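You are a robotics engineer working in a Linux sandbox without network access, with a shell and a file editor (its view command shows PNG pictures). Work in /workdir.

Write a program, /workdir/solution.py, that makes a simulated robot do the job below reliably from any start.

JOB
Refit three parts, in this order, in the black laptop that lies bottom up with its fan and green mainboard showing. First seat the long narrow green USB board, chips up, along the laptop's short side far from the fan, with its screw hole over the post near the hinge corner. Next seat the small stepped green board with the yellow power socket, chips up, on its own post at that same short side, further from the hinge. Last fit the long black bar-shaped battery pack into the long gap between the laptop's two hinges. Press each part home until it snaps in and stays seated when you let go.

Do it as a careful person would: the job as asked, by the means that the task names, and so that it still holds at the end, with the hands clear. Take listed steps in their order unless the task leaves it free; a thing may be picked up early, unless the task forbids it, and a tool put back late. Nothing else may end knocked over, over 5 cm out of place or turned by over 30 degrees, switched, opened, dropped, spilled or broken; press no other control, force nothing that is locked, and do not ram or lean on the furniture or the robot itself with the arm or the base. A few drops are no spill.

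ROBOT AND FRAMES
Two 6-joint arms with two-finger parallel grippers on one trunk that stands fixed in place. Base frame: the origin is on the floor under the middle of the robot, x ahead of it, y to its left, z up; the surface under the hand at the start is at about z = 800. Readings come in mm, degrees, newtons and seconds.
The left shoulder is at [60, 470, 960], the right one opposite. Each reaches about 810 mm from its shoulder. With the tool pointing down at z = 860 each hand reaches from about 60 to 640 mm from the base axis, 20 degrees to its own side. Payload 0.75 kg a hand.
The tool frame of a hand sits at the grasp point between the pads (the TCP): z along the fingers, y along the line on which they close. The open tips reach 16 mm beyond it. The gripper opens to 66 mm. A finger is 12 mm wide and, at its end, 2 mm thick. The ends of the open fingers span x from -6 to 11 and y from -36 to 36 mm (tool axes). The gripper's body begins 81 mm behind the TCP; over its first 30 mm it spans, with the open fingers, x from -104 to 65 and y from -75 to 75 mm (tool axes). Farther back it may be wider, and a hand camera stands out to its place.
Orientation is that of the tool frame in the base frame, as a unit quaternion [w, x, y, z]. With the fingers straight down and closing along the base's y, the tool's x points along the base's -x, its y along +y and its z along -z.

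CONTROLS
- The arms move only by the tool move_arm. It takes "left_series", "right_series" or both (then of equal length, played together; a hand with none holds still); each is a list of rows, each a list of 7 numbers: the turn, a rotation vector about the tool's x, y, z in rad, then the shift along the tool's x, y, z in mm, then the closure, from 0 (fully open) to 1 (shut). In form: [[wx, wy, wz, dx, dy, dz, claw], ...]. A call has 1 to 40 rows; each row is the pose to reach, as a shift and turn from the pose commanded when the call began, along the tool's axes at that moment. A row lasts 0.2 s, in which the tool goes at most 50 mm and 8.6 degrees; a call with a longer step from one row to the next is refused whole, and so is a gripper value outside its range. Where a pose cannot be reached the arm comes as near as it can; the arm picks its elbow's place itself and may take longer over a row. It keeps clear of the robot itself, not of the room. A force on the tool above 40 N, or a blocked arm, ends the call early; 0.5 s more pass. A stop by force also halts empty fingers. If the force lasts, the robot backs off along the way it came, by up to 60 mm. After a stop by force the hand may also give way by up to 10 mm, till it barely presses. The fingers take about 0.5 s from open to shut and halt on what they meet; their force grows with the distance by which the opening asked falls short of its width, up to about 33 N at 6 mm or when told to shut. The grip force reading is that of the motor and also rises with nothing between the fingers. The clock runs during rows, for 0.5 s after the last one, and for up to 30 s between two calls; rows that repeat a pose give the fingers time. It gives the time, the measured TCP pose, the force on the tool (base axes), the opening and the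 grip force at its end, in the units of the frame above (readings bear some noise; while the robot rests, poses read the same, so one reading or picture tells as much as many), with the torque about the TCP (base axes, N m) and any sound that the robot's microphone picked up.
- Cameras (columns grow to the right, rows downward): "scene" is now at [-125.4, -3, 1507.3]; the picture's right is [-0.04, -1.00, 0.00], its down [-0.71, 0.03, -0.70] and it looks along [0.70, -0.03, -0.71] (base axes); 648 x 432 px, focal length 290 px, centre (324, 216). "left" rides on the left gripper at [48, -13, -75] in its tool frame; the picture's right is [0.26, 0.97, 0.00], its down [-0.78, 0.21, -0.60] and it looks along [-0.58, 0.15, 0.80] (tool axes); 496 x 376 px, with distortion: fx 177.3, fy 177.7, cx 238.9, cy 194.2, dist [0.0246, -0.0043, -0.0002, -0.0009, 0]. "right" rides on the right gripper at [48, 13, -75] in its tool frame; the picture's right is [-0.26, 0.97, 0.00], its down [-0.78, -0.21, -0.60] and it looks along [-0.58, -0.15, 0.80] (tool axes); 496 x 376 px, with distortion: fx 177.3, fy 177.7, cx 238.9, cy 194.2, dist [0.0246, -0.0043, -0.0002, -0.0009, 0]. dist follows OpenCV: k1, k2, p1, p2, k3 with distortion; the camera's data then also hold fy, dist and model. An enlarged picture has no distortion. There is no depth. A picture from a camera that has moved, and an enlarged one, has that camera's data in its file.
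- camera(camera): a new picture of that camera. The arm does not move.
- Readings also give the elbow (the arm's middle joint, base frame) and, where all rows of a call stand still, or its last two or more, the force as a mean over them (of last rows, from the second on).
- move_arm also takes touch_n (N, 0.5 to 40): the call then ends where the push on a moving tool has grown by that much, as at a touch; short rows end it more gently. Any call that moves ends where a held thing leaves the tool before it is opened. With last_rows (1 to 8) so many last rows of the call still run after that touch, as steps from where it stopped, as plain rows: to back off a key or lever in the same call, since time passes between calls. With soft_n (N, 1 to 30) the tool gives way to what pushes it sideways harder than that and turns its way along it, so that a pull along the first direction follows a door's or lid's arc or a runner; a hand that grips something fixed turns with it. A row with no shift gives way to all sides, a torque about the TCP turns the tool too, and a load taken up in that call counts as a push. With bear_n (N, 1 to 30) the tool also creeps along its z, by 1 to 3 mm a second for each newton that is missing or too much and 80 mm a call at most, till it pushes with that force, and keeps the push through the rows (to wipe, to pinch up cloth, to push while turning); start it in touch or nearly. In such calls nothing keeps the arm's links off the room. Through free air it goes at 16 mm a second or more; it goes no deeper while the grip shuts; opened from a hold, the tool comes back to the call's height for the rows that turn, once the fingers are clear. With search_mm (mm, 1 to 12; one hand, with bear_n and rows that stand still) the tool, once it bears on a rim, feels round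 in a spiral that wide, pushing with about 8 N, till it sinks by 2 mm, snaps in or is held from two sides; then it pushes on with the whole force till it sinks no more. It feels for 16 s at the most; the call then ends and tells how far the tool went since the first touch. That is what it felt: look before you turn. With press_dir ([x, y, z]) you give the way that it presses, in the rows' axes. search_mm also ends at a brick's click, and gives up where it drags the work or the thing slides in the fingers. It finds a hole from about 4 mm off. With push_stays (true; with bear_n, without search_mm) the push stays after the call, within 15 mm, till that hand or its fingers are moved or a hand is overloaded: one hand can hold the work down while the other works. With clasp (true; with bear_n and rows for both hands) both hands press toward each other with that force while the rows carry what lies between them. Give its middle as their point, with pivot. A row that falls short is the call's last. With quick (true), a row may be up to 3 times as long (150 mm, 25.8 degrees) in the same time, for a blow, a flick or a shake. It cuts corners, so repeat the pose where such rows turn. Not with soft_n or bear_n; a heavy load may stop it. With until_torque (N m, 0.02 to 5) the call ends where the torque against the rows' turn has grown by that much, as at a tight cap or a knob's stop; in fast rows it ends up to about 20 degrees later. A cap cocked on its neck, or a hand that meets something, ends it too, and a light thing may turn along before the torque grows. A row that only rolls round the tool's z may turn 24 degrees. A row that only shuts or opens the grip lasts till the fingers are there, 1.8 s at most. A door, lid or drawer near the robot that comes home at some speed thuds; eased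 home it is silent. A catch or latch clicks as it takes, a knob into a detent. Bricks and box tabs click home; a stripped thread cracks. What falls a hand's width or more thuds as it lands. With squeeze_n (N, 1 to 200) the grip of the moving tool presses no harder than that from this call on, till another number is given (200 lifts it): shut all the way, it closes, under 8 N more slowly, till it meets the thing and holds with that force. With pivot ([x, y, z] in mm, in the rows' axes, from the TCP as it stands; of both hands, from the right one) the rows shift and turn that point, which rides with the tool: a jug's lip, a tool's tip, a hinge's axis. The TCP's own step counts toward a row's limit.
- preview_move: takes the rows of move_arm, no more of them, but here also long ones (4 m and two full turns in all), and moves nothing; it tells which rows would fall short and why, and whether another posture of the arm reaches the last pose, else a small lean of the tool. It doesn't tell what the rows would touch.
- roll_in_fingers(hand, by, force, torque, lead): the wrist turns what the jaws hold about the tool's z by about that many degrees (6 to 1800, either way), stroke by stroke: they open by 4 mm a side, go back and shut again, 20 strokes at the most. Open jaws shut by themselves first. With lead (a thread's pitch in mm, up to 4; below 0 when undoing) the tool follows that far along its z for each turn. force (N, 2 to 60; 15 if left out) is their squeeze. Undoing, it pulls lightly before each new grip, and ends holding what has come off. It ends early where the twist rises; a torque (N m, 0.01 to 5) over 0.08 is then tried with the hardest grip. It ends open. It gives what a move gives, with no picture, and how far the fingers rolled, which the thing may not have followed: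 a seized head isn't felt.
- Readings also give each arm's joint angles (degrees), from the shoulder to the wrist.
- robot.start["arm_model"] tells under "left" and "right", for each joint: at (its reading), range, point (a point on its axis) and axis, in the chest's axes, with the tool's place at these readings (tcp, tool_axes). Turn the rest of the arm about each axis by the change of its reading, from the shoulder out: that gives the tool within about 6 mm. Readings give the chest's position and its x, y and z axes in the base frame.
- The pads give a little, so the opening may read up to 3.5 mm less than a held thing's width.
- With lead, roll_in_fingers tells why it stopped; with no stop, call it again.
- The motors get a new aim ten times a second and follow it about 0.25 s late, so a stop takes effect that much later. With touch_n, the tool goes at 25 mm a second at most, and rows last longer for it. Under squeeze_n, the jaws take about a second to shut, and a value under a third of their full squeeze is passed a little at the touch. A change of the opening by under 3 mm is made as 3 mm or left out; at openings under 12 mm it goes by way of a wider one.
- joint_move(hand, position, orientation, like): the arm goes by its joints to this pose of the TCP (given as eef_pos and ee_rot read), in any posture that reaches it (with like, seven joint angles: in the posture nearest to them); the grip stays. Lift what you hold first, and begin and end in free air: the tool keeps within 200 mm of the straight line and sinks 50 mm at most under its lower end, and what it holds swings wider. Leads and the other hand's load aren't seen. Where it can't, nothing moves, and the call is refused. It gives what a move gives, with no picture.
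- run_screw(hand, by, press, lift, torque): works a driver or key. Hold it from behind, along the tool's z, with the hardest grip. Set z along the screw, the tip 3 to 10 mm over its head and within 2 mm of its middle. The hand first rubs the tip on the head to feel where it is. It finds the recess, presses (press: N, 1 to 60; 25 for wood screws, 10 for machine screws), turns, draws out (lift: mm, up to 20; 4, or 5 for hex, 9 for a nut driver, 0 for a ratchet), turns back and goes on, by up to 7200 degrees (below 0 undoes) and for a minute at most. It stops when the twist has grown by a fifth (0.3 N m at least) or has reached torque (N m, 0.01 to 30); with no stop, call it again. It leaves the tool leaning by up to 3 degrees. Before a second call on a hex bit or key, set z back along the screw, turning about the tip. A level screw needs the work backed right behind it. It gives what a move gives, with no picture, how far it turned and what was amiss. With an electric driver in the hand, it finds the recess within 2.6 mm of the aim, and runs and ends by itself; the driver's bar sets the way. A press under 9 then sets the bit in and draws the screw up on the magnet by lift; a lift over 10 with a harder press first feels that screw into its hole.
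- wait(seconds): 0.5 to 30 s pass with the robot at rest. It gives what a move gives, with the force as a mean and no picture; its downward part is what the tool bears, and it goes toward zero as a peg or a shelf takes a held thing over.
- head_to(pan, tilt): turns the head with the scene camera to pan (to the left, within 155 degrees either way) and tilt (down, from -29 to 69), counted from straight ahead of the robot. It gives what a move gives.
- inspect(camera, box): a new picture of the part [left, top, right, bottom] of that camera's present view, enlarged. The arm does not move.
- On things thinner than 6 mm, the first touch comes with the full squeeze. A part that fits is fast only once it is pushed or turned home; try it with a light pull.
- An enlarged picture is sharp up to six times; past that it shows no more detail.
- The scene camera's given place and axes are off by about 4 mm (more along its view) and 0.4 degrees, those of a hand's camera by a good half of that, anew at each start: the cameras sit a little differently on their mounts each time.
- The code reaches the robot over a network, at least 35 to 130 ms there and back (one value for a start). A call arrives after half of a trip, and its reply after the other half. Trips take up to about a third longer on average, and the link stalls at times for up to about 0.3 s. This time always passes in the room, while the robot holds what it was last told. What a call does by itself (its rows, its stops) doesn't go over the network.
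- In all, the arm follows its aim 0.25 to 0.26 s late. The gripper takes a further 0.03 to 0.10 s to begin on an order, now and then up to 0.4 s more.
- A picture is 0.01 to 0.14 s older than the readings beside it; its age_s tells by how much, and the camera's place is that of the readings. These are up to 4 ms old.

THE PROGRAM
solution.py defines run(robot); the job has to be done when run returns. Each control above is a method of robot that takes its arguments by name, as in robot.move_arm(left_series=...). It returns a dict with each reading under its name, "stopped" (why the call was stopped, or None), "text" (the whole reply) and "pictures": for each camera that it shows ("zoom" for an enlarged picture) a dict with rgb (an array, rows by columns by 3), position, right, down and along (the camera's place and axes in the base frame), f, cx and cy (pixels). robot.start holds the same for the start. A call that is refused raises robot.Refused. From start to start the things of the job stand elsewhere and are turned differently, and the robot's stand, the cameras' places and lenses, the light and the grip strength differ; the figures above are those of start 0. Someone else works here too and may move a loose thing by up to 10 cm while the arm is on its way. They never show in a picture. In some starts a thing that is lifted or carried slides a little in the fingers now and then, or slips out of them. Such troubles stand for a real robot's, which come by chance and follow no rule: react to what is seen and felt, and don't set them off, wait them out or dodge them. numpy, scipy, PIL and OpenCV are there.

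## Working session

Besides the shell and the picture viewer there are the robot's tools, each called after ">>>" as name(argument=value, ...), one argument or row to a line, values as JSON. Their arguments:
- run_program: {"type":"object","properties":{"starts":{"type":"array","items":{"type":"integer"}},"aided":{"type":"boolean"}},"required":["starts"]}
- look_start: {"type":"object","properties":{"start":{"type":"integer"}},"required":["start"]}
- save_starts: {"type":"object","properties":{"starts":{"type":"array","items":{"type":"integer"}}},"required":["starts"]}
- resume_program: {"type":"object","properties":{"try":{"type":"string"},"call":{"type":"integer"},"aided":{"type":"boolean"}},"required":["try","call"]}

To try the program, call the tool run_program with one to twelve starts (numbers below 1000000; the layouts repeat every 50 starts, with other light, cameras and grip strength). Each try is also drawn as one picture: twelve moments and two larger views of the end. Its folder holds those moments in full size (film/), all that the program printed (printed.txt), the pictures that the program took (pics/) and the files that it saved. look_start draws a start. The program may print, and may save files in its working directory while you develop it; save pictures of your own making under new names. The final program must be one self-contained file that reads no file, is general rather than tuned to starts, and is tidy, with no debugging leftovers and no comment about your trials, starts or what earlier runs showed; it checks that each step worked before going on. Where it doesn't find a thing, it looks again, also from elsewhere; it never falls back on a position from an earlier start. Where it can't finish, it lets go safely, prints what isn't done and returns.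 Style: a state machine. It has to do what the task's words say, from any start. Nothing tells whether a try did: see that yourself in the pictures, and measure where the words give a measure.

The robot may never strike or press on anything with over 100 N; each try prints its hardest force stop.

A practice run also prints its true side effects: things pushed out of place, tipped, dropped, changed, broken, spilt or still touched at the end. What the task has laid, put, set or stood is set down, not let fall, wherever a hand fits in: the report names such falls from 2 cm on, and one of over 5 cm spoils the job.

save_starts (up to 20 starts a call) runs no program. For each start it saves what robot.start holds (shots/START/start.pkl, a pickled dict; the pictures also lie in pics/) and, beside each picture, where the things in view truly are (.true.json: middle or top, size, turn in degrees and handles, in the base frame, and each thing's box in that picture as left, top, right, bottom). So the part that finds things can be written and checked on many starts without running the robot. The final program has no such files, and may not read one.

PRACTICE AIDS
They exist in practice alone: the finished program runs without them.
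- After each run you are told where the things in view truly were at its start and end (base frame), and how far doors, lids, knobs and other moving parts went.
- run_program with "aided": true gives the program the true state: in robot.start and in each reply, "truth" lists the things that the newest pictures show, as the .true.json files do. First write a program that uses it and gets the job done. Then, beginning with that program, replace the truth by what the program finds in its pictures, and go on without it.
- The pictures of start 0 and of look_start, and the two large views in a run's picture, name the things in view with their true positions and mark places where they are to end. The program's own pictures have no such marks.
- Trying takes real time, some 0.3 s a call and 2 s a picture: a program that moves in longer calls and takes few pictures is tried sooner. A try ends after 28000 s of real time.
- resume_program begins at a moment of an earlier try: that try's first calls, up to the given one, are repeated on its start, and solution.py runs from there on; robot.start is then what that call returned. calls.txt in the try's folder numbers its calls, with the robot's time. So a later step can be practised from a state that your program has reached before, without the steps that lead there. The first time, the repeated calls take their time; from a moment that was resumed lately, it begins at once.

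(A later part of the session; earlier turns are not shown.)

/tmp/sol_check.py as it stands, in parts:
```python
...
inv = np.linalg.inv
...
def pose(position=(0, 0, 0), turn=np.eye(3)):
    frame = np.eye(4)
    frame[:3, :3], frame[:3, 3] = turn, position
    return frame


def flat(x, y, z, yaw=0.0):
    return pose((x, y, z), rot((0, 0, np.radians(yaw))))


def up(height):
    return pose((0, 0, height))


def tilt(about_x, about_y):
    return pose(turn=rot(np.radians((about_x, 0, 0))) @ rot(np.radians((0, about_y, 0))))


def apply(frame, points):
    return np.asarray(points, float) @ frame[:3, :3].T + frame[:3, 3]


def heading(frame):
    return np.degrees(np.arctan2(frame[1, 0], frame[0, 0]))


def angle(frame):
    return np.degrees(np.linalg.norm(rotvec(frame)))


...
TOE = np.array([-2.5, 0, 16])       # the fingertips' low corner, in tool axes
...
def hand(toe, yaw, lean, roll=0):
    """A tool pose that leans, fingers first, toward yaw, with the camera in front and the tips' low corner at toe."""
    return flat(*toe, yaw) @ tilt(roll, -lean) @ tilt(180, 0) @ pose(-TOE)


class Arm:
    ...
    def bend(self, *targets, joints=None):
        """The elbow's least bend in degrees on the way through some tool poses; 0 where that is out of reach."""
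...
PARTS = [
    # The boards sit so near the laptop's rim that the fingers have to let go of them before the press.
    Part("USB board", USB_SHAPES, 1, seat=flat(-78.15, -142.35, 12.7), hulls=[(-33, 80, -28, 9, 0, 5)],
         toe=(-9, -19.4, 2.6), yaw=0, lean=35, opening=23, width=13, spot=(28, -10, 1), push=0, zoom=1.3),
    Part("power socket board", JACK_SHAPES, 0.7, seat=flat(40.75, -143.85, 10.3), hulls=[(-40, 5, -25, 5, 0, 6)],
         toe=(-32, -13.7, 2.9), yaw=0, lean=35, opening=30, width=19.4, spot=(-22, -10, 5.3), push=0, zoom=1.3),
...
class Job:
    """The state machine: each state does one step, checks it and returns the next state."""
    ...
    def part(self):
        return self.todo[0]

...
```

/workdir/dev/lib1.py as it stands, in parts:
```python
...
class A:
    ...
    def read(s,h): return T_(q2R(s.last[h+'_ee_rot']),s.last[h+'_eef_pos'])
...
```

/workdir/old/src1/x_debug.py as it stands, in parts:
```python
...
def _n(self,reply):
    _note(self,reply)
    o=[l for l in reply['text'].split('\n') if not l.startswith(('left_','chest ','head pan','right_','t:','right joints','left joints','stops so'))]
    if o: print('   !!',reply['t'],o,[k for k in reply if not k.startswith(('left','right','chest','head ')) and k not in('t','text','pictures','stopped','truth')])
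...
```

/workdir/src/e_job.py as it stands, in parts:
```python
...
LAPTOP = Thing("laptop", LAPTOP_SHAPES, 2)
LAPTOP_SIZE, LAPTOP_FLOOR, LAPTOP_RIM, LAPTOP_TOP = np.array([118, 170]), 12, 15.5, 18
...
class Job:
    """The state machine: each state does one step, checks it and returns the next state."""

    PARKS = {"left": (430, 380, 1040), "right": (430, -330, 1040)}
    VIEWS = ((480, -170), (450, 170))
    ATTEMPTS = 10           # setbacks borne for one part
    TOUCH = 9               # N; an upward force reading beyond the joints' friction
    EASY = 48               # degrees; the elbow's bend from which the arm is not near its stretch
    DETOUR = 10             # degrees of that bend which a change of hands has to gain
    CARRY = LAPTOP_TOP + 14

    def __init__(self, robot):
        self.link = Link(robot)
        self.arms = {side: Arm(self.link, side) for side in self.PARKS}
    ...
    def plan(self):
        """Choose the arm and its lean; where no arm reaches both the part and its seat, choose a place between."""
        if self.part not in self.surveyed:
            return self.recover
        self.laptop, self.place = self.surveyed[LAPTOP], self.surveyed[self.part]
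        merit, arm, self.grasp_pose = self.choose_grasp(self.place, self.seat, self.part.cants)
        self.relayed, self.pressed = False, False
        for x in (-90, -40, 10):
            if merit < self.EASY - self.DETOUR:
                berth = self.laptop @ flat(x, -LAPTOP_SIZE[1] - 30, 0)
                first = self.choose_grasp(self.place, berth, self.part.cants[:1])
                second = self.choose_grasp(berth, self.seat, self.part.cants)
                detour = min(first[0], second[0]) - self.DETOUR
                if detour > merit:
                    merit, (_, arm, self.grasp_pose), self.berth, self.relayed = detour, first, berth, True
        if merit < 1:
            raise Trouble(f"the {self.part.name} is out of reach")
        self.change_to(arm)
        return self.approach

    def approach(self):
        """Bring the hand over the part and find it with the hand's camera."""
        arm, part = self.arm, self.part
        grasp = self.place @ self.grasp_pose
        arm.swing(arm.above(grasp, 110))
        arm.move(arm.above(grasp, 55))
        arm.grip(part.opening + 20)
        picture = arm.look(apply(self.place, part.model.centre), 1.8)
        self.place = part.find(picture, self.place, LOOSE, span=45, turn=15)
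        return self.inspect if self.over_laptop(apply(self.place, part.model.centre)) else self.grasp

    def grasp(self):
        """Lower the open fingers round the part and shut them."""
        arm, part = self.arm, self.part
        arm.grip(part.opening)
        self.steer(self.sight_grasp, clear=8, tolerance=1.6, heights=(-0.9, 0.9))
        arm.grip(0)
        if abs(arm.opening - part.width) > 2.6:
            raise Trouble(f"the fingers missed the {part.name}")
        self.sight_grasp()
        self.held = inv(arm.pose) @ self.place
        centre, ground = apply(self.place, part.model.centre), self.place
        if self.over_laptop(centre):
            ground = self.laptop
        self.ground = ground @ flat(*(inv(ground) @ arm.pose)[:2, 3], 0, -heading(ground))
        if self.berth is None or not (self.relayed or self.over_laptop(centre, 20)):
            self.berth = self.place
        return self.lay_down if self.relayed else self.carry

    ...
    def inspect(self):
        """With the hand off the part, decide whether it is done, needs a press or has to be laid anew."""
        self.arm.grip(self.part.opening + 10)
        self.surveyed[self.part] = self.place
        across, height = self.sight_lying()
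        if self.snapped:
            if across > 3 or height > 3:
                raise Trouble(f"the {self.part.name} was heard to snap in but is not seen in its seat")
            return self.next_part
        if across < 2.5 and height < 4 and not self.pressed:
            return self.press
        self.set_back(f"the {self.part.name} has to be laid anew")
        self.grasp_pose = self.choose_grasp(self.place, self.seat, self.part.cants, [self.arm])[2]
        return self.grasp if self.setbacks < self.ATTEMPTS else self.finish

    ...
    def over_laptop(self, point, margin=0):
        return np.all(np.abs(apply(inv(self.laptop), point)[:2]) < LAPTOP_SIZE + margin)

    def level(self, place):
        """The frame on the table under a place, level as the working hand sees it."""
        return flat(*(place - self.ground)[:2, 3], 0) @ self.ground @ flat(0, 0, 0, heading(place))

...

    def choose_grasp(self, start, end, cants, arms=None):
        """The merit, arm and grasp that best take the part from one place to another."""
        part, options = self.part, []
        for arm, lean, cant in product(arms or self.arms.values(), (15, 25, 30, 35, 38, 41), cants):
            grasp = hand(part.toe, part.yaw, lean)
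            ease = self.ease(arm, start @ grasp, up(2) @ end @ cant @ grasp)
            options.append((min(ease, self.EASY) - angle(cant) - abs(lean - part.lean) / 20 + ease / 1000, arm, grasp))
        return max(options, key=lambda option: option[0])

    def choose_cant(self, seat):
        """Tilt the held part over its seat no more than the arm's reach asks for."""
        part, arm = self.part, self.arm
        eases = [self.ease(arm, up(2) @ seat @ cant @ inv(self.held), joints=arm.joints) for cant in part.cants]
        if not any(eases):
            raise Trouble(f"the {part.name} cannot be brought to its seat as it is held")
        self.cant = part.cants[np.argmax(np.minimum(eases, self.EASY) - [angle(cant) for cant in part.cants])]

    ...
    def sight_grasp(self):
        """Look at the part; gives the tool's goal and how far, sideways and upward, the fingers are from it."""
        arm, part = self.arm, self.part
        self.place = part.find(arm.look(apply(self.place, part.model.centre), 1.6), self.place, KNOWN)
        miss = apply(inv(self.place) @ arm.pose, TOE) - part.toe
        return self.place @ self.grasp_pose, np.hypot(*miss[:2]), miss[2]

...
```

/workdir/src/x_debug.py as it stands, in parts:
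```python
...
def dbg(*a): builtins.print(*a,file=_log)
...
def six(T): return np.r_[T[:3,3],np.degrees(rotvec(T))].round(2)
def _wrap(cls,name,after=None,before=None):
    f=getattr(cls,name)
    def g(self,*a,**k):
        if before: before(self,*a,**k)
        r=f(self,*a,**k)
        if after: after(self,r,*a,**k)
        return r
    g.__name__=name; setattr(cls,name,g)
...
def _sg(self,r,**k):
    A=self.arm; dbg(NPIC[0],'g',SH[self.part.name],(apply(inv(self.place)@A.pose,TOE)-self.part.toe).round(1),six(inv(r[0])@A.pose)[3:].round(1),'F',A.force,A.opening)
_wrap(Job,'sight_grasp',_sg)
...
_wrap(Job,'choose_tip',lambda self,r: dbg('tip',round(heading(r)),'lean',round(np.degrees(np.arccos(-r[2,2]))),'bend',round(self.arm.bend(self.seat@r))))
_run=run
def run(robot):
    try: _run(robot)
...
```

>>> run_program(
  starts=[4,16],
)

```text
start 4: the program ran to its end; ended at 98 s after 80 calls; force stops 0; side effects: none; picture: runs/025_start4/film.png
truly, at the start (base frame, mm): opened laptop middle [599.0, 88.0, 814.0], turned -78.0 degrees; usb board middle [510.0, -149.0, 803.0], turned -90.0 degrees; nylon spudger middle [657.0, 669.0, 802.0], turned -89.0 degrees; laptop battery pack middle [383.0, 150.0, 809.0], turned -90.0 degrees; dust brush middle [685.0, 675.0, 808.0], turned -86.0 degrees; left top drawer middle [520.0, 651.0, 635.0], slid to 0.0 (shut 0.0, open 360.0); power jack board middle [628.0, -142.0, 803.0], turned -90.0 degrees
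truly, at the end (base frame, mm): opened laptop middle [599.0, 88.0, 814.0], turned -78.0 degrees; cooling fan middle [543.0, 190.0, 814.0], turned to 0.0 degrees (shut 0.0, open 360.0); usb board middle [510.0, -149.0, 803.0], turned -90.0 degrees; laptop battery pack middle [383.0, 150.0, 809.0], turned -90.0 degrees; wireless card middle [712.0, -298.0, 801.0], turned -78.0 degrees; laptop lid middle [607.0, 90.0, 803.0], turned to -0.0 degrees (shut 0.0, open 135.0); power jack board middle [655.0, -57.0, 814.0], turned -80.0 degrees; black aerial plug middle [617.0, 44.0, 811.0], turned -53.0 degrees; nylon spudger middle [657.0, 669.0, 802.0], turned -89.0 degrees; grey aerial plug middle [625.0, 43.0, 811.0], turned -46.0 degrees; black aerial lead middle [620.0, -9.0, 811.0]; grey aerial lead middle [626.0, -10.0, 811.0]
truly, parts that move: left top drawer slides from 0 (shut) to 360 (open) mm: 0 at the start, 0 to 0 on the way, 0 at the end; cooling fan turns from 0 (shut) to 360 (open) degrees: -0 at the start, -0 to -0 on the way, 0 at the end; laptop lid turns from 0 (shut) to 135 (open) degrees: -0 at the start, -0 to -0 on the way, -0 at the end; right top drawer slides from 0 (shut) to 340 (open) mm: 0 at the start, 0 to 0 on the way, 0 at the end
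All three parts are seated.

start 16: the program ran to its end; ended at 135 s after 125 calls; force stops 0; side effects: none; picture: runs/025_start16/film.png
truly, at the start (base frame, mm): opened laptop middle [539.0, 162.0, 814.0], turned -88.0 degrees; laptop battery pack middle [383.0, 200.0, 809.0], turned -90.0 degrees; usb board middle [510.0, -99.0, 803.0], turned -90.0 degrees; cooling fan middle [502.0, 272.0, 814.0], turned to -0.0 degrees (shut 0.0, open 360.0); laptop lid middle [548.0, 162.0, 803.0], turned to -0.0 degrees (shut 0.0, open 135.0); clock battery middle [586.0, 327.0, 819.0], turned -88.0 degrees; power jack board middle [628.0, -92.0, 803.0], turned -90.0 degrees
truly, at the end (base frame, mm): opened laptop middle [539.0, 162.0, 814.0], turned -88.0 degrees; cooling fan middle [502.0, 272.0, 814.0], turned to -0.0 degrees (shut 0.0, open 360.0); clock battery middle [586.0, 327.0, 819.0], turned -88.0 degrees; laptop battery pack middle [383.0, 200.0, 809.0], turned -90.0 degrees; laptop lid middle [548.0, 162.0, 803.0], turned to -0.0 degrees (shut 0.0, open 135.0); usb board middle [510.0, -99.0, 803.0], turned -90.0 degrees; black aerial plug middle [548.0, 116.0, 811.0], turned -64.0 degrees; grey aerial plug middle [556.0, 113.0, 811.0], turned -57.0 degrees; wireless card middle [712.0, -248.0, 801.0], turned -78.0 degrees; black aerial lead middle [542.0, 63.0, 811.0]; grey aerial lead middle [548.0, 61.0, 811.0]; power jack board middle [568.0, 9.0, 814.0], turned -90.0 degrees
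truly, parts that move: cooling fan turns from 0 (shut) to 360 (open) degrees: -0 at the start, -0 to -0 on the way, -0 at the end; laptop lid turns from 0 (shut) to 135 (open) degrees: -0 at the start, -0 to -0 on the way, -0 at the end; right top drawer slides from 0 (shut) to 340 (open) mm: 0 at the start, 0 to 0 on the way, 0 at the end
All three parts are seated.
```

```bash
cd /workdir; ./lg 025 4 "== carry"; ./lg 025 16 "== carry"
```

```text
== carry 37.0 jack
cant [12 -3] bend 60 now [39 49 70 -46 36 -106]
== land 40.8 jack
 search laptop 15 [0.2 0.89 0.89 0.33] off [12.48 1.19 5.29 1.95 0.34 -2.56] 0.1s
15 s 0.83 0.89*4 [-7.7 -1.7 24.9] [12.4 -3.7 1.8] toe [-32.4 -13.8 3.3] F [-18.9 -14.39 3.97] 19.4
cant [12 -3] bend 55 now [38 52 60 -23 24 -131]
16 s 0.82 0.89 [-7.5 -1.6 24.8] [13 -3.7 1.8] toe [-32.4 -13.9 3.5] F [-18.9 -14.39 3.97] 19.4
17 s 0.87 0.94 [-0.3 0.6 12.2] [13.1 -2.5 0.1] toe [-32.3 -13.9 3.3] F [-9.7 -7.6 -0.15] 19.4
18 s 0.84 0.94 [-0 -0.6 11.3] [12 -2.7 0] toe [-32.3 -13.9 3.1] F [-9.08 -8.9 3.96] 19.4
19 s 0.87 0.94 [1 0.7 11.8] [11.8 -0.4 0.2] toe [-32.4 -13.8 5] F [-10.93 -10.11 -0.75] 19.3
20 s 0.84 0.94 [0.7 -1.5 10] [11.3 -2 -0.7] toe [-32.2 -13.8 4.5] F [13.65 11.45 -0.49] 19.3
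21 s 0.84 0.94 [-1.4 -0.6 9.3] [11.7 -2.5 -0.2] toe [-32.2 -13.8 4.5] F [22.03 19.17 -7.38] 19.3
22 s 0.82 0.95 [-1 -0.4 5] [11.7 -2.5 -0.2] toe [-32.3 -13.8 4.7] F [-8.24 -7.49 5.44] 19.3
== release 55.4 jack
== inspect 59.3 jack
23 s 0.83 0.96 [-0.2 0.1 1.7] [0 -2 -2.5] toe [-30.3 -13.9 35.8] F [1.52 1.46 -7.82] 40.3
== press 61.3 jack
tip 20 lean 47 bend 54
24 s 0.83 0.94 [-0.1 0.2 1.5] [-0 -2.5 -2.7] toe [-21.3 -9.7 19.9] F [11.87 11.22 -1.86] 40.3
 push 4 F [-7.88 -6.82 9.64] [647.2 -51.6 816.5]
 !! 80.4 move_arm ['heard: snap'] snap None
 push 7 F [-10.42 -10.4 12.42] [648 -52.2 815.7]
 push 2 F [-17 -14.79 8.31] [648.1 -51.7 815.9]
== inspect 83.7 jack
25 s 0.77*10 0.96 [-0.1 0.1 0] [-0.3 -0.3 -2.9] toe [-20.2 -8 32.2] F [3.62 3.92 -7.53] 40.0
== next_part 85.7 jack
== finish 87.4 
>>> All three parts are seated.
end 97.8
== carry 43.4 jack
cant [12 -3] bend 58 now [40 55 57 -34 43 -116]
== land 48.0 jack
 search laptop 15 [0.13 0.86 0.86 0.24] off [13.08 -15.48 -1.67 1.62 4.37 -3.43] 0.1s
15 s 0.76*10 0.86*4 [-4.8 16.9 26.6] [10.1 -3.2 3.2] toe [-33 -13.9 2.3] F [-7.45 -8.98 4.6] 19.7
cant [12 -3] bend 61 now [50 53 57 -35 38 -105]
16 s 0.75*10 0.86 [-4.9 16.9 26.7] [9.5 -3.6 3.2] toe [-33 -13.8 2.2] F [-7.45 -8.98 4.6] 19.7
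17 s 0.81 0.88 [-1.7 -0.2 12] [12.2 -3.4 0.2] toe [-33.2 -13.9 2.8] F [0.1 -0.31 -1.66] 19.7
18 s 0.80 0.88 [0.2 -0.5 14.1] [12.4 -3.6 0] toe [-33.1 -13.9 2.6] F [-6.97 -7.19 -1.09] 19.7
19 s 0.78*10 0.89 [-1 -0 13.1] [12.6 -3.1 -0.3] toe [-33.2 -13.9 2.7] F [-6.48 -6.96 -1.51] 19.7
20 s 0.78 0.89 [0.4 -0.9 14.3] [12.6 -3.5 -0.1] toe [-33.2 -14 2.8] F [-2.24 -3.83 -1.02] 19.7
21 s 0.79 0.88 [-1.3 0 13] [12.2 -3 0.3] toe [-33.2 -13.9 2.8] F [-2.9 -3.56 -2.19] 19.7
22 s 0.81 0.88 [-1.1 -1 13.1] [12 -3 -0.1] toe [-33.2 -13.9 2.9] F [-1.38 -2.54 -2.14] 19.7
23 s 0.80 0.89 [-0.5 -0.5 14.1] [12.6 -3.3 -0.2] toe [-33.2 -13.9 2.8] F [3.65 4.28 -1.27] 19.7
24 s 0.80 0.89 [0.1 0.1 14.9] [12.7 -3.4 0] toe [-33.2 -13.9 2.7] F [7.95 9.66 -1.99] 19.7
25 s 0.80 0.88 [-2.2 -0.5 10.6] [12.8 -2.9 0.3] toe [-33.2 -13.9 2.7] F [-0.91 -0.17 -4.07] 19.7
26 s 0.81 0.89 [0.2 -1.1 12.6] [12.4 -3.4 -0.2] toe [-33.2 -13.9 2.7] F [-12.65 -16.65 3.09] 19.7
27 s 0.80 0.89 [-0.2 0.8 12.4] [12.9 -3.1 0] toe [-33.1 -13.9 2.5] F [-1.79 -1.3 4.53] 19.7
28 s 0.81 0.89 [0 -0.7 14.8] [12.1 -3.2 -0.5] toe [-33.2 -13.9 2.7] F [-7.42 -9.23 -1.82] 19.7
29 s 0.79 0.89 [-0.1 -0.8 15.3] [12.2 -3.2 -0.6] toe [-33.2 -14 2.9] F [-7.55 -10 -1.86] 19.7
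30 s 0.79 0.89 [-0.3 -0.4 15.5] [12.1 -3.2 -0.5] toe [-33.2 -14 2.8] F [-1.12 -1.09 -1.09] 19.7
31 s 0.79 0.89 [-0.4 -0.1 15.6] [12 -3 -0.3] toe [-33.2 -13.9 2.8] F [1.69 3.21 -1.42] 19.7
32 s 0.79 0.89 [-0.7 -0.5 12.2] [11.5 -2.7 -0.4] toe [-33.2 -13.9 2.7] F [-4.46 -5.71 -2.35] 19.7
33 s 0.79 0.89 [-0.8 -0.4 12.9] [11.5 -2.5 -0.5] toe [-33.1 -13.9 2.4] F [-3.14 -4.43 -1.85] 19.7
34 s 0.79 0.90 [0.1 -1 14.5] [11.6 -2.8 -1] toe [-33.2 -13.9 2.6] F [-6.44 -9.15 -1.47] 19.7
35 s 0.78*10 0.90 [0.5 -0.2 15.8] [11.8 -2.8 -0.8] toe [-33.2 -13.9 2.7] F [-2.17 -3.26 -1.85] 19.7
36 s 0.80 0.89 [-1.1 -0.6 12.8] [11.4 -2.8 -0.5] toe [-33.2 -13.9 2.7] F [7.19 7.52 -1.39] 19.7
37 s 0.79 0.89 [-1.2 -1 12.8] [11.2 -2.7 -0.6] toe [-33.1 -13.9 2.6] F [1.48 -0.27 -1.41] 19.7
38 s 0.80 0.89 [-1.1 -0.7 10.2] [12 -3.1 -0.5] toe [-33.1 -13.9 2.6] F [8.8 10.21 -0.53] 19.7
39 s 0.81 0.88 [-1.4 0.7 6.2] [12.3 -2.6 -0.1] toe [-33.1 -13.9 2.5] F [-8.14 -9.03 4.61] 19.7
40 s 0.76*10 0.89 [-1.1 -0.9 7.7] [11.5 -2.4 -0] toe [-33.1 -13.8 2.3] F [0.77 0.46 -8.33] 19.7
== release 96.2 jack
== inspect 100.4 jack
 search jack 41 [0.4 0.59 0.59 0.6 0.59 0.59 0.45 0.67 0.59 0.67 0.65 0.63 0.71] off [-1.16 -0.08 -8.82 -11.51 -4.25 -1.77] 0.2s
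41 s 0.71*13 0.93 [0.4 0.4 0.1] [-0.1 -6.9 -2.6] toe [-27.5 -14.8 41.2] F [0.48 0.39 -8.6] 39.7
== press 102.4 jack
tip 20 lean 47 bend 60
 search jack 42 [0.21 0.77 0.52 0.77 0.77 0.54 0.77 0.76 0.54 0.77] off [5.04 -4.06 0.29 -0.47 1.73 -0.08] 0.1s
 search laptop 42 [0.15 0.94 0.94 0.52] off [7.26 -3.72 -0.09 -0.28 -0.68 -0.84] 0.1s
42 s 0.77*10 0.94*4 [0.3 0.2 0.6] [-0.3 -4.5 -1.9] toe [-27.2 -6 18.2] F [4.01 3.93 -3.19] 39.7
 push 4 F [2.16 3.21 8.88] [575.1 -13.2 811]
 !! 118.0 move_arm ['heard: snap'] snap None
 push 7 F [1.58 3.42 12.43] [575.5 -13.4 810.5]
 push 2 F [-7.91 -9.48 8.16] [575.6 -13.1 810.6]
== inspect 121.3 jack
 search jack 43 [0.34 0.71 0.71 0.28 0.71 0.45 0.71 0.71 0.26 0.71] off [-3.15 1.96 -1.89 -0.9 3 0.39] 0.1s
43 s 0.71*10 0.93 [0 0 -0.6] [-1.1 -2 -2] toe [-18.3 -11.3 31.9] F [3.01 3.11 -8.6] 40.0
== next_part 123.3 jack
== finish 125.1 
>>> All three parts are seated.
end 134.8
```

```bash
cd /workdir; cat > src/x_off.py <<'E'
import os
PARTS[:]=PARTS[:2]
_S=int(re.findall(r'start(\d+)',os.getcwd())[-1]) if re.findall(r'start(\d+)',os.getcwd()) else None
_OFF=[(2,0),(0,2),(-2,0),(0,-2),(1.8,1.8),(-1.8,-1.8)]
_land=Job.land; _n={}
def land(self):
    k=int(abs(self.link.start['left_eef_pos'][0]*10+self.link.start['right_eef_pos'][1]*10))
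    n=_n[self.part.name]=_n.get(self.part.name,-1)+1
    o=_OFF[n%6]; dbg('OFFSET',o)
    seat=self.part.seat; self.part.seat=pose((*o,0))@seat
    try: return _land(self)
    finally: self.part.seat=seat
Job.land=land
_insp=Job.inspect
def inspect(self):
    r=_insp(self)
    if _n[self.part.name]<5 and not self.snapped:
        self.setbacks=0; return self.grasp
    return r
Job.inspect=inspect
E
./mk src/x_debug.py src/x_off.py
```

```text
(no output)
```

>>> run_program(
  starts=[7],
)

```text
start 7: the program ran to its end; ended at 733 s after 759 calls; force stops 0; side effects: none; picture: runs/026_start7/film.png
truly, at the start (base frame, mm): opened laptop middle [513.0, 98.0, 814.0], turned -93.0 degrees; laptop battery pack middle [333.0, 150.0, 809.0], turned -90.0 degrees; usb board middle [460.0, -149.0, 803.0], turned -90.0 degrees; cooling fan middle [486.0, 211.0, 814.0], turned to -0.0 degrees (shut 0.0, open 360.0); laptop lid middle [522.0, 97.0, 803.0], turned to -0.0 degrees (shut 0.0, open 135.0); clock battery middle [574.0, 259.0, 819.0], turned -93.0 degrees; power jack board middle [578.0, -142.0, 803.0], turned -90.0 degrees
truly, at the end (base frame, mm): opened laptop middle [512.0, 97.0, 814.0], turned -93.0 degrees; cooling fan middle [486.0, 210.0, 814.0], turned to -0.2 degrees (shut 0.0, open 360.0); clock battery middle [574.0, 258.0, 819.0], turned -93.0 degrees; wireless card middle [662.0, -298.0, 801.0], turned -78.0 degrees; laptop battery pack middle [333.0, 150.0, 809.0], turned -90.0 degrees; usb board middle [448.0, -51.0, 815.0], turned -92.0 degrees; power jack board middle [536.0, -40.0, 814.0], turned -98.0 degrees; laptop lid middle [521.0, 97.0, 803.0], turned to -0.0 degrees (shut 0.0, open 135.0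); grey aerial lead middle [511.0, -4.0, 811.0]; black aerial lead middle [506.0, -2.0, 811.0]; nylon spudger middle [607.0, 669.0, 802.0], turned -89.0 degrees; dust brush middle [635.0, 675.0, 808.0], turned -86.0 degrees; red tester screwdriver middle [800.0, -388.0, 811.0], turned -123.0 degrees
truly, parts that move: cooling fan turns from 0 (shut) to 360 (open) degrees: -0 at the start, -0.2 to -0 on the way, -0.2 at the end; laptop lid turns from 0 (shut) to 135 (open) degrees: -0 at the start, -0 to -0 on the way, -0 at the end; right top drawer slides from 0 (shut) to 340 (open) mm: 0 at the start, 0 to 0 on the way, 0 at the end
the USB board has to be laid anew
the USB board has to be laid anew
the power socket board has to be laid anew
the power socket board has to be laid anew
the power socket board has to be laid anew
land: the right arm was stopped: stopped in row 4 (right hand): the held thing left the tool; the commanded pose is now the measured one
the power socket board has to be laid anew
grasp: the way is out of reach
the power socket board has to be laid anew
grasp: the way is out of reach
the power socket board has to be laid anew
grasp: the way is out of reach
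the power socket board has to be laid anew
grasp: the way is out of reach
Not done: power socket board
```

```bash
cd /workdir; ./lg 026 7 | awk '/OFFSET|>>>|!!/{print; next} /== (release|carry)/{print "   pre:",last; next} /== inspect/{ins=1;next} / [sg] /{ if(ins){print "   lie:",$0; ins=0}; last=$0}' | cut -c1-135
```

```text
   pre: 15 g 0.83 [-1 -0.2 0.5] [-0.8 0.1 -0.7] F [-6.22 -7.19 4.69] 12.9
OFFSET (2, 0)
   pre: 30 s 0.77*10 0.93 [-1.2 0.4 1] [-0.3 -0.6 -0] toe [-10.1 -19.5 3] F [-4.33 -1.69 6.19] 12.9
   lie: 31 s 0.79*4 0.90 [-0.3 -0.1 0.1] [-0.6 0.3 -1.7] toe [-4.6 -22.3 27.5] F [2.67 3.67 -7.67] 33.0
   pre: 38 g 0.80 [-0.5 -0.2 0.8] [-1.4 -1.4 -2.2] F [-5.57 -9.15 3.61] 12.9
OFFSET (0, 2)
   pre: 52 s 0.73*10 0.93 [-0.6 0.8 0.9] [-0.3 -0.7 0.3] toe [-9.7 -19.6 3.5] F [5.9 10.58 0.57] 12.9
   lie: 53 s 0.70*50 0.93 [-0.7 2.7 0.1] [-0.4 0.3 0.5] toe [-10 -20.9 27.6] F [3.88 6.18 -6.83] 33.0
>>> the usb has to be laid anew
   pre: 60 g 0.76*10 [-0 -0.3 -0.1] [-3.4 -0.2 -2.7] F [-3.41 -6.93 5.06] 13.2
OFFSET (-2, 0)
   pre: 74 s 0.78*10 0.94 [0.1 -0 4.2] [0.1 0 -0.1] toe [-9.1 -19.6 2.3] F [-7.52 -10.28 9.73] 12.9
   lie: 75 s 0.85*4 0.93 [-1.8 0.9 2.6] [13.4 -0.1 -0] toe [-8.8 -15.3 27.9] F [-0.46 -1.3 -8.24] 33.0
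   pre: 93 g 0.79 [-0.6 -0.1 0.5] [-0.4 -0.8 0.1] F [-1.18 0.49 6.59] 12.9
OFFSET (0, -2)
   pre: 112 s 0.77*10 0.92 [1.4 0.4 1.2] [0.3 -0.5 0.2] toe [-9.9 -19.5 3.2] F [0.35 0.31 5.44] 12.9
   lie: 113 s 0.79 0.88 [1.4 -1.6 0] [-0.4 0.2 0.2] toe [-10.6 -20.2 27.3] F [0.19 -2.01 -7.75] 33.0
   pre: 119 g 0.80 [-0.2 -0.2 -0.8] [-1.7 -1.6 -0.8] F [-4.39 -5.55 5.14] 12.9
OFFSET (1.8, 1.8)
   pre: 127 s 0.71*41 0.94 [0.2 0.4 1.1] [0.7 -0.1 0.1] toe [-9.2 -19.2 1.6] F [-3.47 -4.18 3.82] 12.9
   lie: 128 s 0.74*10 0.89 [1.9 2.2 0.4] [-0.6 0.5 -0.1] toe [-7.8 -20.3 30.1] F [-0.53 -1.69 -8] 33.0
>>> the usb has to be laid anew
   pre: 136 g 0.74*10 [-0.2 -0.2 0.2] [-1.5 0.1 -1.2] F [-0.43 -0.51 4.55] 12.9
OFFSET (-1.8, -1.8)
   pre: 161 s 0.78 0.93 [0.3 0.6 4.5] [0.1 -0.1 0] toe [-9.2 -19.5 2.7] F [-8.32 -12.15 9.67] 12.9
   lie: 162 s 0.78*10 0.93 [0.5 0.1 0] [-0.5 0.2 1.3] toe [-11.5 -20 25.3] F [2.62 2.48 -8.06] 33.0
 !! 294.6 move_arm ['heard: snap'] snap None
   lie: 164 s 0.81 0.93 [0.1 0.1 -0.2] [-0.3 0.3 1.3] toe [30.3 -7.5 29.1] F [7.08 10.55 -6.11] 33.0
   pre: 172 g 0.77*10 [-1.3 -0.1 -0.6] [0.5 0.2 2.5] F [-6.24 -5.68 4.25] 19.6
OFFSET (2, 0)
   pre: 179 s 0.72*10 0.80 [0.3 0.1 4.3] [-0.8 -0.2 -0.6] toe [-33.5 -13.8 2.7] F [-13.47 -17.27 2.59] 19.6
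   lie: 180 s 0.79 0.81 [2.3 0 1.8] [-0.1 -1 -0.2] toe [-32.2 -12.8 32.5] F [0.53 -0.16 -7.84] 39.5
   pre: 188 g 0.71*10 [-0.4 -0.2 1] [-0.9 0.8 1] F [3.58 5.66 -0.43] 19.6
OFFSET (0, 2)
   pre: 207 s 0.74*10 0.77*10 [0.3 -1.4 3] [-0.3 -1.5 -0.1] toe [-32.2 -13.7 4.1] F [9.21 11.57 -6.9] 19.3
   lie: 208 s 0.79*4 0.81 [-0.1 -0.2 1.6] [-2.5 -4.3 -3.9] toe [-28.4 -12.5 35.2] F [5.78 6.54 -6.5] 40.3
   pre: 215 g 0.73*10 [0.4 -0.2 0.8] [-2.3 0.4 1.8] F [4.82 6.57 -0.27] 19.6
OFFSET (-2, 0)
   pre: 228 s 0.75*10 0.78*10 [-0.8 -0.2 3] [-0 -0.1 -0.5] toe [-31.4 -13.9 2.8] F [-12.9 -17.22 2.19] 19.6
   lie: 229 s 0.81 0.80 [-2.8 -0.1 1.6] [-0.1 -1.3 -0.2] toe [-30.2 -13.5 31] F [-0.87 -1.06 -8.07] 39.5
>>> the jack has to be laid anew
   pre: 238 g 0.74*10 [-0.1 -0.2 0.2] [0.2 0.4 0.5] F [-9.57 -12.52 4.25] 19.3
OFFSET (0, -2)
   pre: 247 s 0.75*10 0.78 [-0.2 0.2 4.8] [-0.1 0.1 -0.4] toe [-32.1 -13.8 2.5] F [-0.75 -1.66 3.97] 19.3
   lie: 248 s 0.79*4 0.80 [-0 -0.1 1.9] [-1.8 -3.2 3.8] toe [-32.2 -17.2 30.3] F [-0.8 -1.58 -7.97] 40.3
   pre: 256 g 0.76*10 [-0.2 -0.3 0.3] [-4.4 -0.5 -3.5] F [3.49 3.95 -0.49] 19.0
OFFSET (1.8, 1.8)
   pre: 269 s 0.72*10 0.77*10 [0 0.5 4.5] [-0.1 -0.1 0.2] toe [-32.2 -14 2.9] F [4.72 5.47 -1.94] 19.0
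   lie: 270 s 0.78 0.78 [2.4 1.4 0.9] [-0 -1.1 -0.4] toe [-31.3 -11.6 36.2] F [10.2 13.29 -5.41] 40.0
>>> the jack has to be laid anew
   pre: 279 g 0.71*10 [0.6 -0.2 0.6] [0 0.6 -0.1] F [-5.2 -7.14 -0.19] 19.3
OFFSET (-1.8, -1.8)
   pre: 286 s 0.73*10 0.79 [-0.4 -0.1 4.9] [-0.6 -0 0.1] toe [-31.1 -13.7 2.4] F [14.39 18.24 -5.85] 19.3
   lie: 287 s 0.75*10 0.81 [-2.4 -2.1 2.8] [-4 1.2 0.6] toe [-31.4 -15.1 28.9] F [-0.14 -0.72 -8.89] 40.3
>>> the jack has to be laid anew
   pre: 295 g 0.73*10 [0.6 -0 0.6] [-0.9 -0.4 -0] F [-6.24 -7.52 -0.22] 19.3
OFFSET (2, 0)
 !! 606.7 move_arm ['stopped in row 4 (right hand): the held thing left the tool; the commanded pose is now the measured one'] None sto
>>> land: the right arm was stopped: stopped in row 4 (right hand): the held thing left the tool; the commanded pose is now the measure
   lie: 310 s 0.77*10 0.83*4 [8.2 18.4 -0.7] [-17.8 -0.2 -4.8] toe [-33.6 -22.8 60.4] F [4.86 7.48 3.93] 40.3
>>> the jack has to be laid anew
>>> grasp: the way is out of reach
   lie: 317 s 0.74*10 0.83*4 [8.2 18.4 -0.6] [-18.3 -0.4 -4.8] toe [-34.6 -23 60.9] F [-3.49 -4.25 2.67] 40.3
>>> the jack has to be laid anew
>>> grasp: the way is out of reach
   lie: 324 s 0.76*10 0.82*4 [8.2 18.3 -0.6] [-18.3 -0.3 -4.8] toe [-34.5 -23.5 61.2] F [-14.02 -18.07 0.36] 40.3
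>>> the jack has to be laid anew
>>> grasp: the way is out of reach
   lie: 331 s 0.74*10 0.83*4 [8.2 18.4 -0.6] [-18.4 -0 -4.9] toe [-33.7 -24.9 59.4] F [-6.21 -7.99 1.39] 40.3
>>> the jack has to be laid anew
>>> grasp: the way is out of reach
>>> Not done: jack
```

```bash
cd /workdir; python3 - <<'E'
p='src/e_job.py'; s=open(p).read()
def rep(a,b,n=1):
    global s
    assert s.count(a)==n,(a,s.count(a))
    s=s.replace(a,b)
def between(a,b,new):
    global s
    i=s.index(a); j=s.index(b,i); s=s[:i]+new+s[j:]
rep("return self.inspect if self.over_laptop(apply(self.place, part.model.centre)) else self.grasp","return self.grasp if self.on_table() else self.inspect")
between("        centre, ground = apply(self.place","        return self.lay_down if self.relayed",'''        ground = self.place if self.on_table() else self.laptop
        self.ground = ground @ flat(*(inv(ground) @ arm.pose)[:2, 3], 0, -heading(ground))
        if self.on_table() and not self.relayed:
            self.berth = self.place
        elif self.berth is None:
            self.berth = self.laptop @ self.BERTHS[0]
''')
rep('''        for x in (-90, -40, 10):
            if merit < self.EASY - self.DETOUR:
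                berth = self.laptop @ flat(x, -LAPTOP_SIZE[1] - 30, 0)
''','''        for berth in self.laptop @ self.BERTHS:
            if merit < self.EASY - self.DETOUR:
''')
rep('''    ATTEMPTS = 10 ''','''    BERTHS = np.array([flat(x, -LAPTOP_SIZE[1] - 30, 0) for x in (-90, -40, 10)])
    ATTEMPTS = 10 ''')
rep("self.choose_grasp(self.place, self.seat, self.part.cants, [self.arm])[2]","self.choose_grasp(self.place, self.seat, self.part.cants, [self.arm], range(-18, 19, 6))[2]")
between('    def choose_grasp(','    def choose_cant','''    def choose_grasp(self, start, end, cants, arms=None, rolls=(0,)):
        """The merit, arm and grasp that best take the part from one place to another."""
        part, options = self.part, []
        for arm, lean, roll in product(arms or self.arms.values(), (15, 25, 30, 35, 38, 41), rolls):
            grasp = up(-part.width / 2 * abs(np.radians(roll))) @ hand(part.toe, part.yaw, lean, roll)
            for cant in cants:
                ease = self.ease(arm, start @ grasp, up(2) @ end @ cant @ grasp)
                cost = angle(cant) + abs(roll) + abs(lean - part.lean) / 20
                options.append((min(ease, self.EASY) - cost + ease / 1000, arm, grasp))
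                if ease > self.EASY or not self.ease(arm, start @ grasp):
                    break
        return max(options, key=lambda option: option[0])

''')
rep('''    def level(self, place):''','''    def on_table(self):
        """Whether the part lies flat and clear of the laptop."""
        centre = apply(self.place, self.part.model.centre)
        return self.place[2, 2] > np.cos(np.radians(11)) and not self.over_laptop(centre, 12)

    def level(self, place):''')
rep("miss = apply(inv(self.place) @ arm.pose, TOE) - part.toe","miss = apply(inv(self.place) @ arm.pose, TOE) - apply(self.grasp_pose, TOE)")
open(p,'w').write(s)
p='src/x_debug.py'; s=open(p).read()
rep("(apply(inv(self.place)@A.pose,TOE)-self.part.toe).round(1)","(apply(inv(self.place)@A.pose,TOE)-apply(self.grasp_pose,TOE)).round(1)")
s=s.replace("_run=run\n","""_wrap(Job,'grasp',before=lambda self: dbg('grasp_pose',six(self.grasp_pose@tilt(180,0))[3:].round(),'bend',round(self.arm.bend(self.place@self.grasp_pose))))
_run=run
""")
open(p,'w').write(s)
E
cat > src/x_off.py <<'E'
PARTS[:]=PARTS[:2]
_OFF={0:((1.8,0),(1.8,0)),1:((0,1.8),(0,1.8)),5:((-1.8,0),(-1.8,0)),7:((0,-1.8),(0,-1.8))}
_land=Job.land; _n={}
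def land(self):
    k={(495,77):0,(470,110):1,(461,73):5,(513,98):7}
    k=k[min(k,key=lambda q:np.hypot(*(self.surveyed[LAPTOP][:2,3]-q)))]
    n=_n[self.part.name]=_n.get(self.part.name,-1)+1
    o=_OFF[k][PARTS.index(self.part)] if n==0 else (0,0); dbg('OFFSET',o)
    seat=self.part.seat; self.part.seat=pose((*o,0))@seat
    try: return _land(self)
    finally: self.part.seat=seat
Job.land=land
E
cat > ss <<'E'
#!/bin/bash
r=$1; shift
for s in "$@"; do echo "#### $s"; ./lg $r $s | awk '/heard/{print "   snap"; next} /OFFSET|DROP|>>>|^plan|^tip|^end/{print; next} /^grasp_pose/{gp=$0} /^cant/{c=$0} /== release/{print "   rel("n"):",last,c; next} /== (carry|lay_down)/{if(ng)print "   grasp("ng"):",last,gp; ng=0; next} /== land/{n=0} /== grasp/{ng=0} /== inspect/{ins=1;next} / g /{ng++} / [sg] /{n++; if(ins){print "   lie:",$0; ins=0}; last=$0}' | sed 's/ F \[[^]]*\]//; s/ now .*//; s/land: the right arm was stopped: stopped in row/row/' | cut -c1-135; done
E
chmod +x ss; ./mk src/x_debug.py src/x_off.py; python3 dev/t3.py a
```

```text
 2 523  130   -3  | r l35 c0 e75 p65(0,35) | r l35 c0 e53 p57(10,35) | l l25 c0 e97 p98(-90,25) 2s
 3 534  197   -3  | r l38 c0 e48 p58(30,35) | relay r 67>l l35 c0 e59 p57(0,35) | l l25 c0 e104 p104(-90,25) 4s
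 4 599   88   12  | r l35 c0 e75 p60(0,35) | r l41 c0 e43 p54(20,47) | l l25 c0 e69 p70(-90,25) 2s
 9 569  102   -9  | r l35 c0 e70 p60(0,35) | r l35 c0 e48 p60(20,35) | l l25 c0 e80 p81(-90,25) 2s
11 606   41   19  | r l35 c0 e80 p66(0,35) | r l41 c0 e48 p39(0,40) | l l25 c0 e50 p55(-80,25) 2s
12 578  112    8  | r l35 c0 e74 p60(0,35) | r l41 c0 e45 p59(20,47) | l l25 c0 e81 p82(-90,25) 2s
14 591   79   19  | r l35 c0 e76 p62(0,35) | r l41 c0 e42 p49(10,47) | l l25 c0 e67 p69(-90,25) 2s
16 539  162    2  | r l35 c0 e65 p59(10,35) | r l41 c4 e45 p59(20,47) | l l25 c0 e99 p99(-90,25) 2s
18 548  153   -6  | r l35 c0 e59 p57(10,35) | r l41 c4 e45 p60(30,40) | l l25 c0 e95 p95(-90,25) 2s
```

>>> run_program(
  starts=[0,1,5,7],
)

```text
start 0: the program ran to its end; ended at 166 s after 149 calls; force stops 0; side effects: none; picture: runs/027_start0/film.png
truly, at the start (base frame, mm): opened laptop middle [495.0, 77.0, 814.0], turned -91.0 degrees; usb board middle [460.0, -199.0, 803.0], turned -90.0 degrees; laptop battery pack middle [333.0, 100.0, 809.0], turned -90.0 degrees; power jack board middle [578.0, -192.0, 803.0], turned -90.0 degrees; cooling fan middle [464.0, 189.0, 814.0], turned to -0.0 degrees (shut 0.0, open 360.0); laptop lid middle [504.0, 77.0, 803.0], turned to -0.0 degrees (shut 0.0, open 135.0); wireless card middle [662.0, -348.0, 801.0], turned -78.0 degrees; clock battery middle [550.0, 240.0, 819.0], turned -91.0 degrees
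truly, at the end (base frame, mm): opened laptop middle [496.0, 77.0, 814.0], turned -91.0 degrees; clock battery middle [551.0, 240.0, 819.0], turned -91.0 degrees; cooling fan middle [465.0, 189.0, 814.0], turned to -0.0 degrees (shut 0.0, open 360.0); wireless card middle [662.0, -348.0, 801.0], turned -78.0 degrees; usb board middle [438.0, -73.0, 815.0], turned -91.0 degrees; power jack board middle [516.0, -77.0, 814.0], turned -90.0 degrees; nylon spudger middle [607.0, 619.0, 802.0], turned -89.0 degrees; laptop battery pack middle [333.0, 100.0, 809.0], turned -90.0 degrees; laptop lid middle [504.0, 77.0, 803.0], turned to -0.0 degrees (shut 0.0, open 135.0); dust brush middle [635.0, 625.0, 808.0], turned -86.0 degrees; grey aerial lead middle [499.0, -25.0, 811.0]; black aerial lead middle [494.0, -22.0, 811.0]; grey aerial plug middle [510.0, 27.0, 811.0], turned -58.0 degrees; red tester screwdriver middle [800.0, -438.0, 811.0], turned -123.0 degrees
truly, parts that move: cooling fan turns from 0 (shut) to 360 (open) degrees: -0 at the start, -0 to -0 on the way, -0 at the end; laptop lid turns from 0 (shut) to 135 (open) degrees: -0 at the start, -0 to -0 on the way, -0 at the end; right top drawer slides from 0 (shut) to 340 (open) mm: 0 at the start, 0 to 0 on the way, 0 at the end
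All three parts are seated.

start 1: the program ran to its end; ended at 185 s after 156 calls; force stops 0; side effects: none; picture: runs/027_start1/film.png
truly, at the start (base frame, mm): opened laptop middle [470.0, 110.0, 814.0], turned -87.0 degrees; cooling fan middle [431.0, 219.0, 814.0], turned to -0.0 degrees (shut 0.0, open 360.0); usb board middle [410.0, -99.0, 803.0], turned -90.0 degrees; laptop battery pack middle [283.0, 200.0, 809.0], turned -90.0 degrees; laptop lid middle [479.0, 110.0, 803.0], turned to -0.0 degrees (shut 0.0, open 135.0); clock battery middle [513.0, 276.0, 819.0], turned -87.0 degrees; black aerial lead middle [475.0, 11.0, 811.0]; grey aerial lead middle [481.0, 9.0, 811.0]; power jack board middle [528.0, -92.0, 803.0], turned -90.0 degrees; wireless card middle [612.0, -248.0, 801.0], turned -78.0 degrees
truly, at the end (base frame, mm): opened laptop middle [470.0, 110.0, 814.0], turned -87.0 degrees; clock battery middle [513.0, 277.0, 819.0], turned -87.0 degrees; cooling fan middle [431.0, 220.0, 814.0], turned to 0.0 degrees (shut 0.0, open 360.0); wireless card middle [612.0, -248.0, 801.0], turned -78.0 degrees; laptop battery pack middle [283.0, 200.0, 809.0], turned -90.0 degrees; laptop lid middle [478.0, 111.0, 803.0], turned to -0.0 degrees (shut 0.0, open 135.0); usb board middle [423.0, -44.0, 815.0], turned -88.0 degrees; power jack board middle [502.0, -42.0, 814.0], turned -92.0 degrees; red tester screwdriver middle [750.0, -338.0, 811.0], turned -123.0 degrees; grey aerial lead middle [481.0, 9.0, 811.0]; black aerial lead middle [475.0, 11.0, 811.0]; nylon spudger middle [557.0, 719.0, 802.0], turned -89.0 degrees; bottom cover middle [794.0, 531.0, 843.0], turned -165.0 degrees; old laptop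 middle [781.0, 579.0, 823.0], turned -85.0 degrees; dust brush middle [585.0, 725.0, 808.0], turned -86.0 degrees
truly, parts that move: cooling fan turns from 0 (shut) to 360 (open) degrees: -0 at the start, -0 to -0 on the way, 0 at the end; laptop lid turns from 0 (shut) to 135 (open) degrees: -0 at the start, -0 to -0 on the way, -0 at the end; right top drawer slides from 0 (shut) to 340 (open) mm: 0 at the start, 0 to 0 on the way, 0 at the end
All three parts are seated.

start 5: the program ran to its end; ended at 197 s after 166 calls; force stops 0; side effects: none; picture: runs/027_start5/film.png
truly, at the start (base frame, mm): opened laptop middle [461.0, 73.0, 814.0], turned -101.0 degrees; laptop battery pack middle [283.0, 150.0, 809.0], turned -90.0 degrees; usb board middle [410.0, -149.0, 803.0], turned -90.0 degrees; cooling fan middle [449.0, 189.0, 814.0], turned to -0.0 degrees (shut 0.0, open 360.0); laptop lid middle [469.0, 71.0, 803.0], turned to -0.0 degrees (shut 0.0, open 135.0); power jack board middle [529.0, -142.0, 803.0], turned -90.0 degrees; clock battery middle [543.0, 224.0, 819.0], turned -101.0 degrees; wireless card middle [612.0, -298.0, 801.0], turned -78.0 degrees
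truly, at the end (base frame, mm): opened laptop middle [461.0, 73.0, 814.0], turned -101.0 degrees; clock battery middle [543.0, 224.0, 819.0], turned -101.0 degrees; cooling fan middle [449.0, 189.0, 814.0], turned to 0.0 degrees (shut 0.0, open 360.0); wireless card middle [612.0, -298.0, 801.0], turned -78.0 degrees; power jack board middle [456.0, -82.0, 814.0], turned -102.0 degrees; usb board middle [379.0, -65.0, 815.0], turned -101.0 degrees; laptop battery pack middle [283.0, 150.0, 809.0], turned -90.0 degrees; grey aerial lead middle [447.0, -28.0, 811.0]; black aerial lead middle [442.0, -24.0, 811.0]; nylon spudger middle [557.0, 670.0, 802.0], turned -89.0 degrees; laptop lid middle [469.0, 71.0, 803.0], turned to -0.0 degrees (shut 0.0, open 135.0); red tester screwdriver middle [751.0, -388.0, 811.0], turned -123.0 degrees; dust brush middle [585.0, 675.0, 808.0], turned -86.0 degrees; bottom cover middle [794.0, 481.0, 843.0], turned -165.0 degrees; old laptop middle [781.0, 529.0, 823.0], turned -85.0 degrees; old laptop lid middle [780.0, 529.0, 804.0], turned to -0.0 degrees (shut 0.0, open 130.0)
truly, parts that move: cooling fan turns from 0 (shut) to 360 (open) degrees: -0 at the start, -0 to -0 on the way, 0 at the end; laptop lid turns from 0 (shut) to 135 (open) degrees: -0 at the start, -0 to -0 on the way, -0 at the end; old laptop lid turns from 0 (shut) to 130 (open) degrees: -0 at the start, -0 to -0 on the way, -0 at the end; right top drawer slides from 0 (shut) to 340 (open) mm: 0 at the start, 0 to 0 on the way, 0 at the end
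carry: the right arm was stopped: stopped in row 6 (right hand): the held thing left the tool; the commanded pose is now the measured one
All three parts are seated.

start 7: the program ran to its end; ended at 134 s after 117 calls; force stops 0; side effects: none; picture: runs/027_start7/film.png
truly, at the start (base frame, mm): opened laptop middle [513.0, 98.0, 814.0], turned -93.0 degrees; laptop battery pack middle [333.0, 150.0, 809.0], turned -90.0 degrees; usb board middle [460.0, -149.0, 803.0], turned -90.0 degrees; cooling fan middle [486.0, 211.0, 814.0], turned to -0.0 degrees (shut 0.0, open 360.0); laptop lid middle [522.0, 97.0, 803.0], turned to -0.0 degrees (shut 0.0, open 135.0); clock battery middle [574.0, 259.0, 819.0], turned -93.0 degrees; power jack board middle [578.0, -142.0, 803.0], turned -90.0 degrees
truly, at the end (base frame, mm): opened laptop middle [513.0, 98.0, 814.0], turned -93.0 degrees; cooling fan middle [486.0, 211.0, 814.0], turned to -0.0 degrees (shut 0.0, open 360.0); clock battery middle [574.0, 259.0, 819.0], turned -93.0 degrees; laptop battery pack middle [333.0, 150.0, 809.0], turned -90.0 degrees; wireless card middle [662.0, -298.0, 801.0], turned -78.0 degrees; usb board middle [450.0, -50.0, 815.0], turned -93.0 degrees; power jack board middle [528.0, -57.0, 814.0], turned -90.0 degrees; laptop lid middle [522.0, 97.0, 803.0], turned to -0.0 degrees (shut 0.0, open 135.0); grey aerial lead middle [513.0, -4.0, 811.0]; nylon spudger middle [607.0, 669.0, 802.0], turned -89.0 degrees; black aerial lead middle [507.0, -1.0, 811.0]; grey aerial plug middle [526.0, 48.0, 811.0], turned -62.0 degrees; dust brush middle [635.0, 675.0, 808.0], turned -86.0 degrees; red tester screwdriver middle [800.0, -388.0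, 811.0], turned -123.0 degrees
truly, parts that move: cooling fan turns from 0 (shut) to 360 (open) degrees: -0 at the start, -0 to -0 on the way, -0 at the end; laptop lid turns from 0 (shut) to 135 (open) degrees: -0 at the start, -0 to -0 on the way, -0 at the end; right top drawer slides from 0 (shut) to 340 (open) mm: 0 at the start, 0 to 0 on the way, 0 at the end
All three parts are seated.
```

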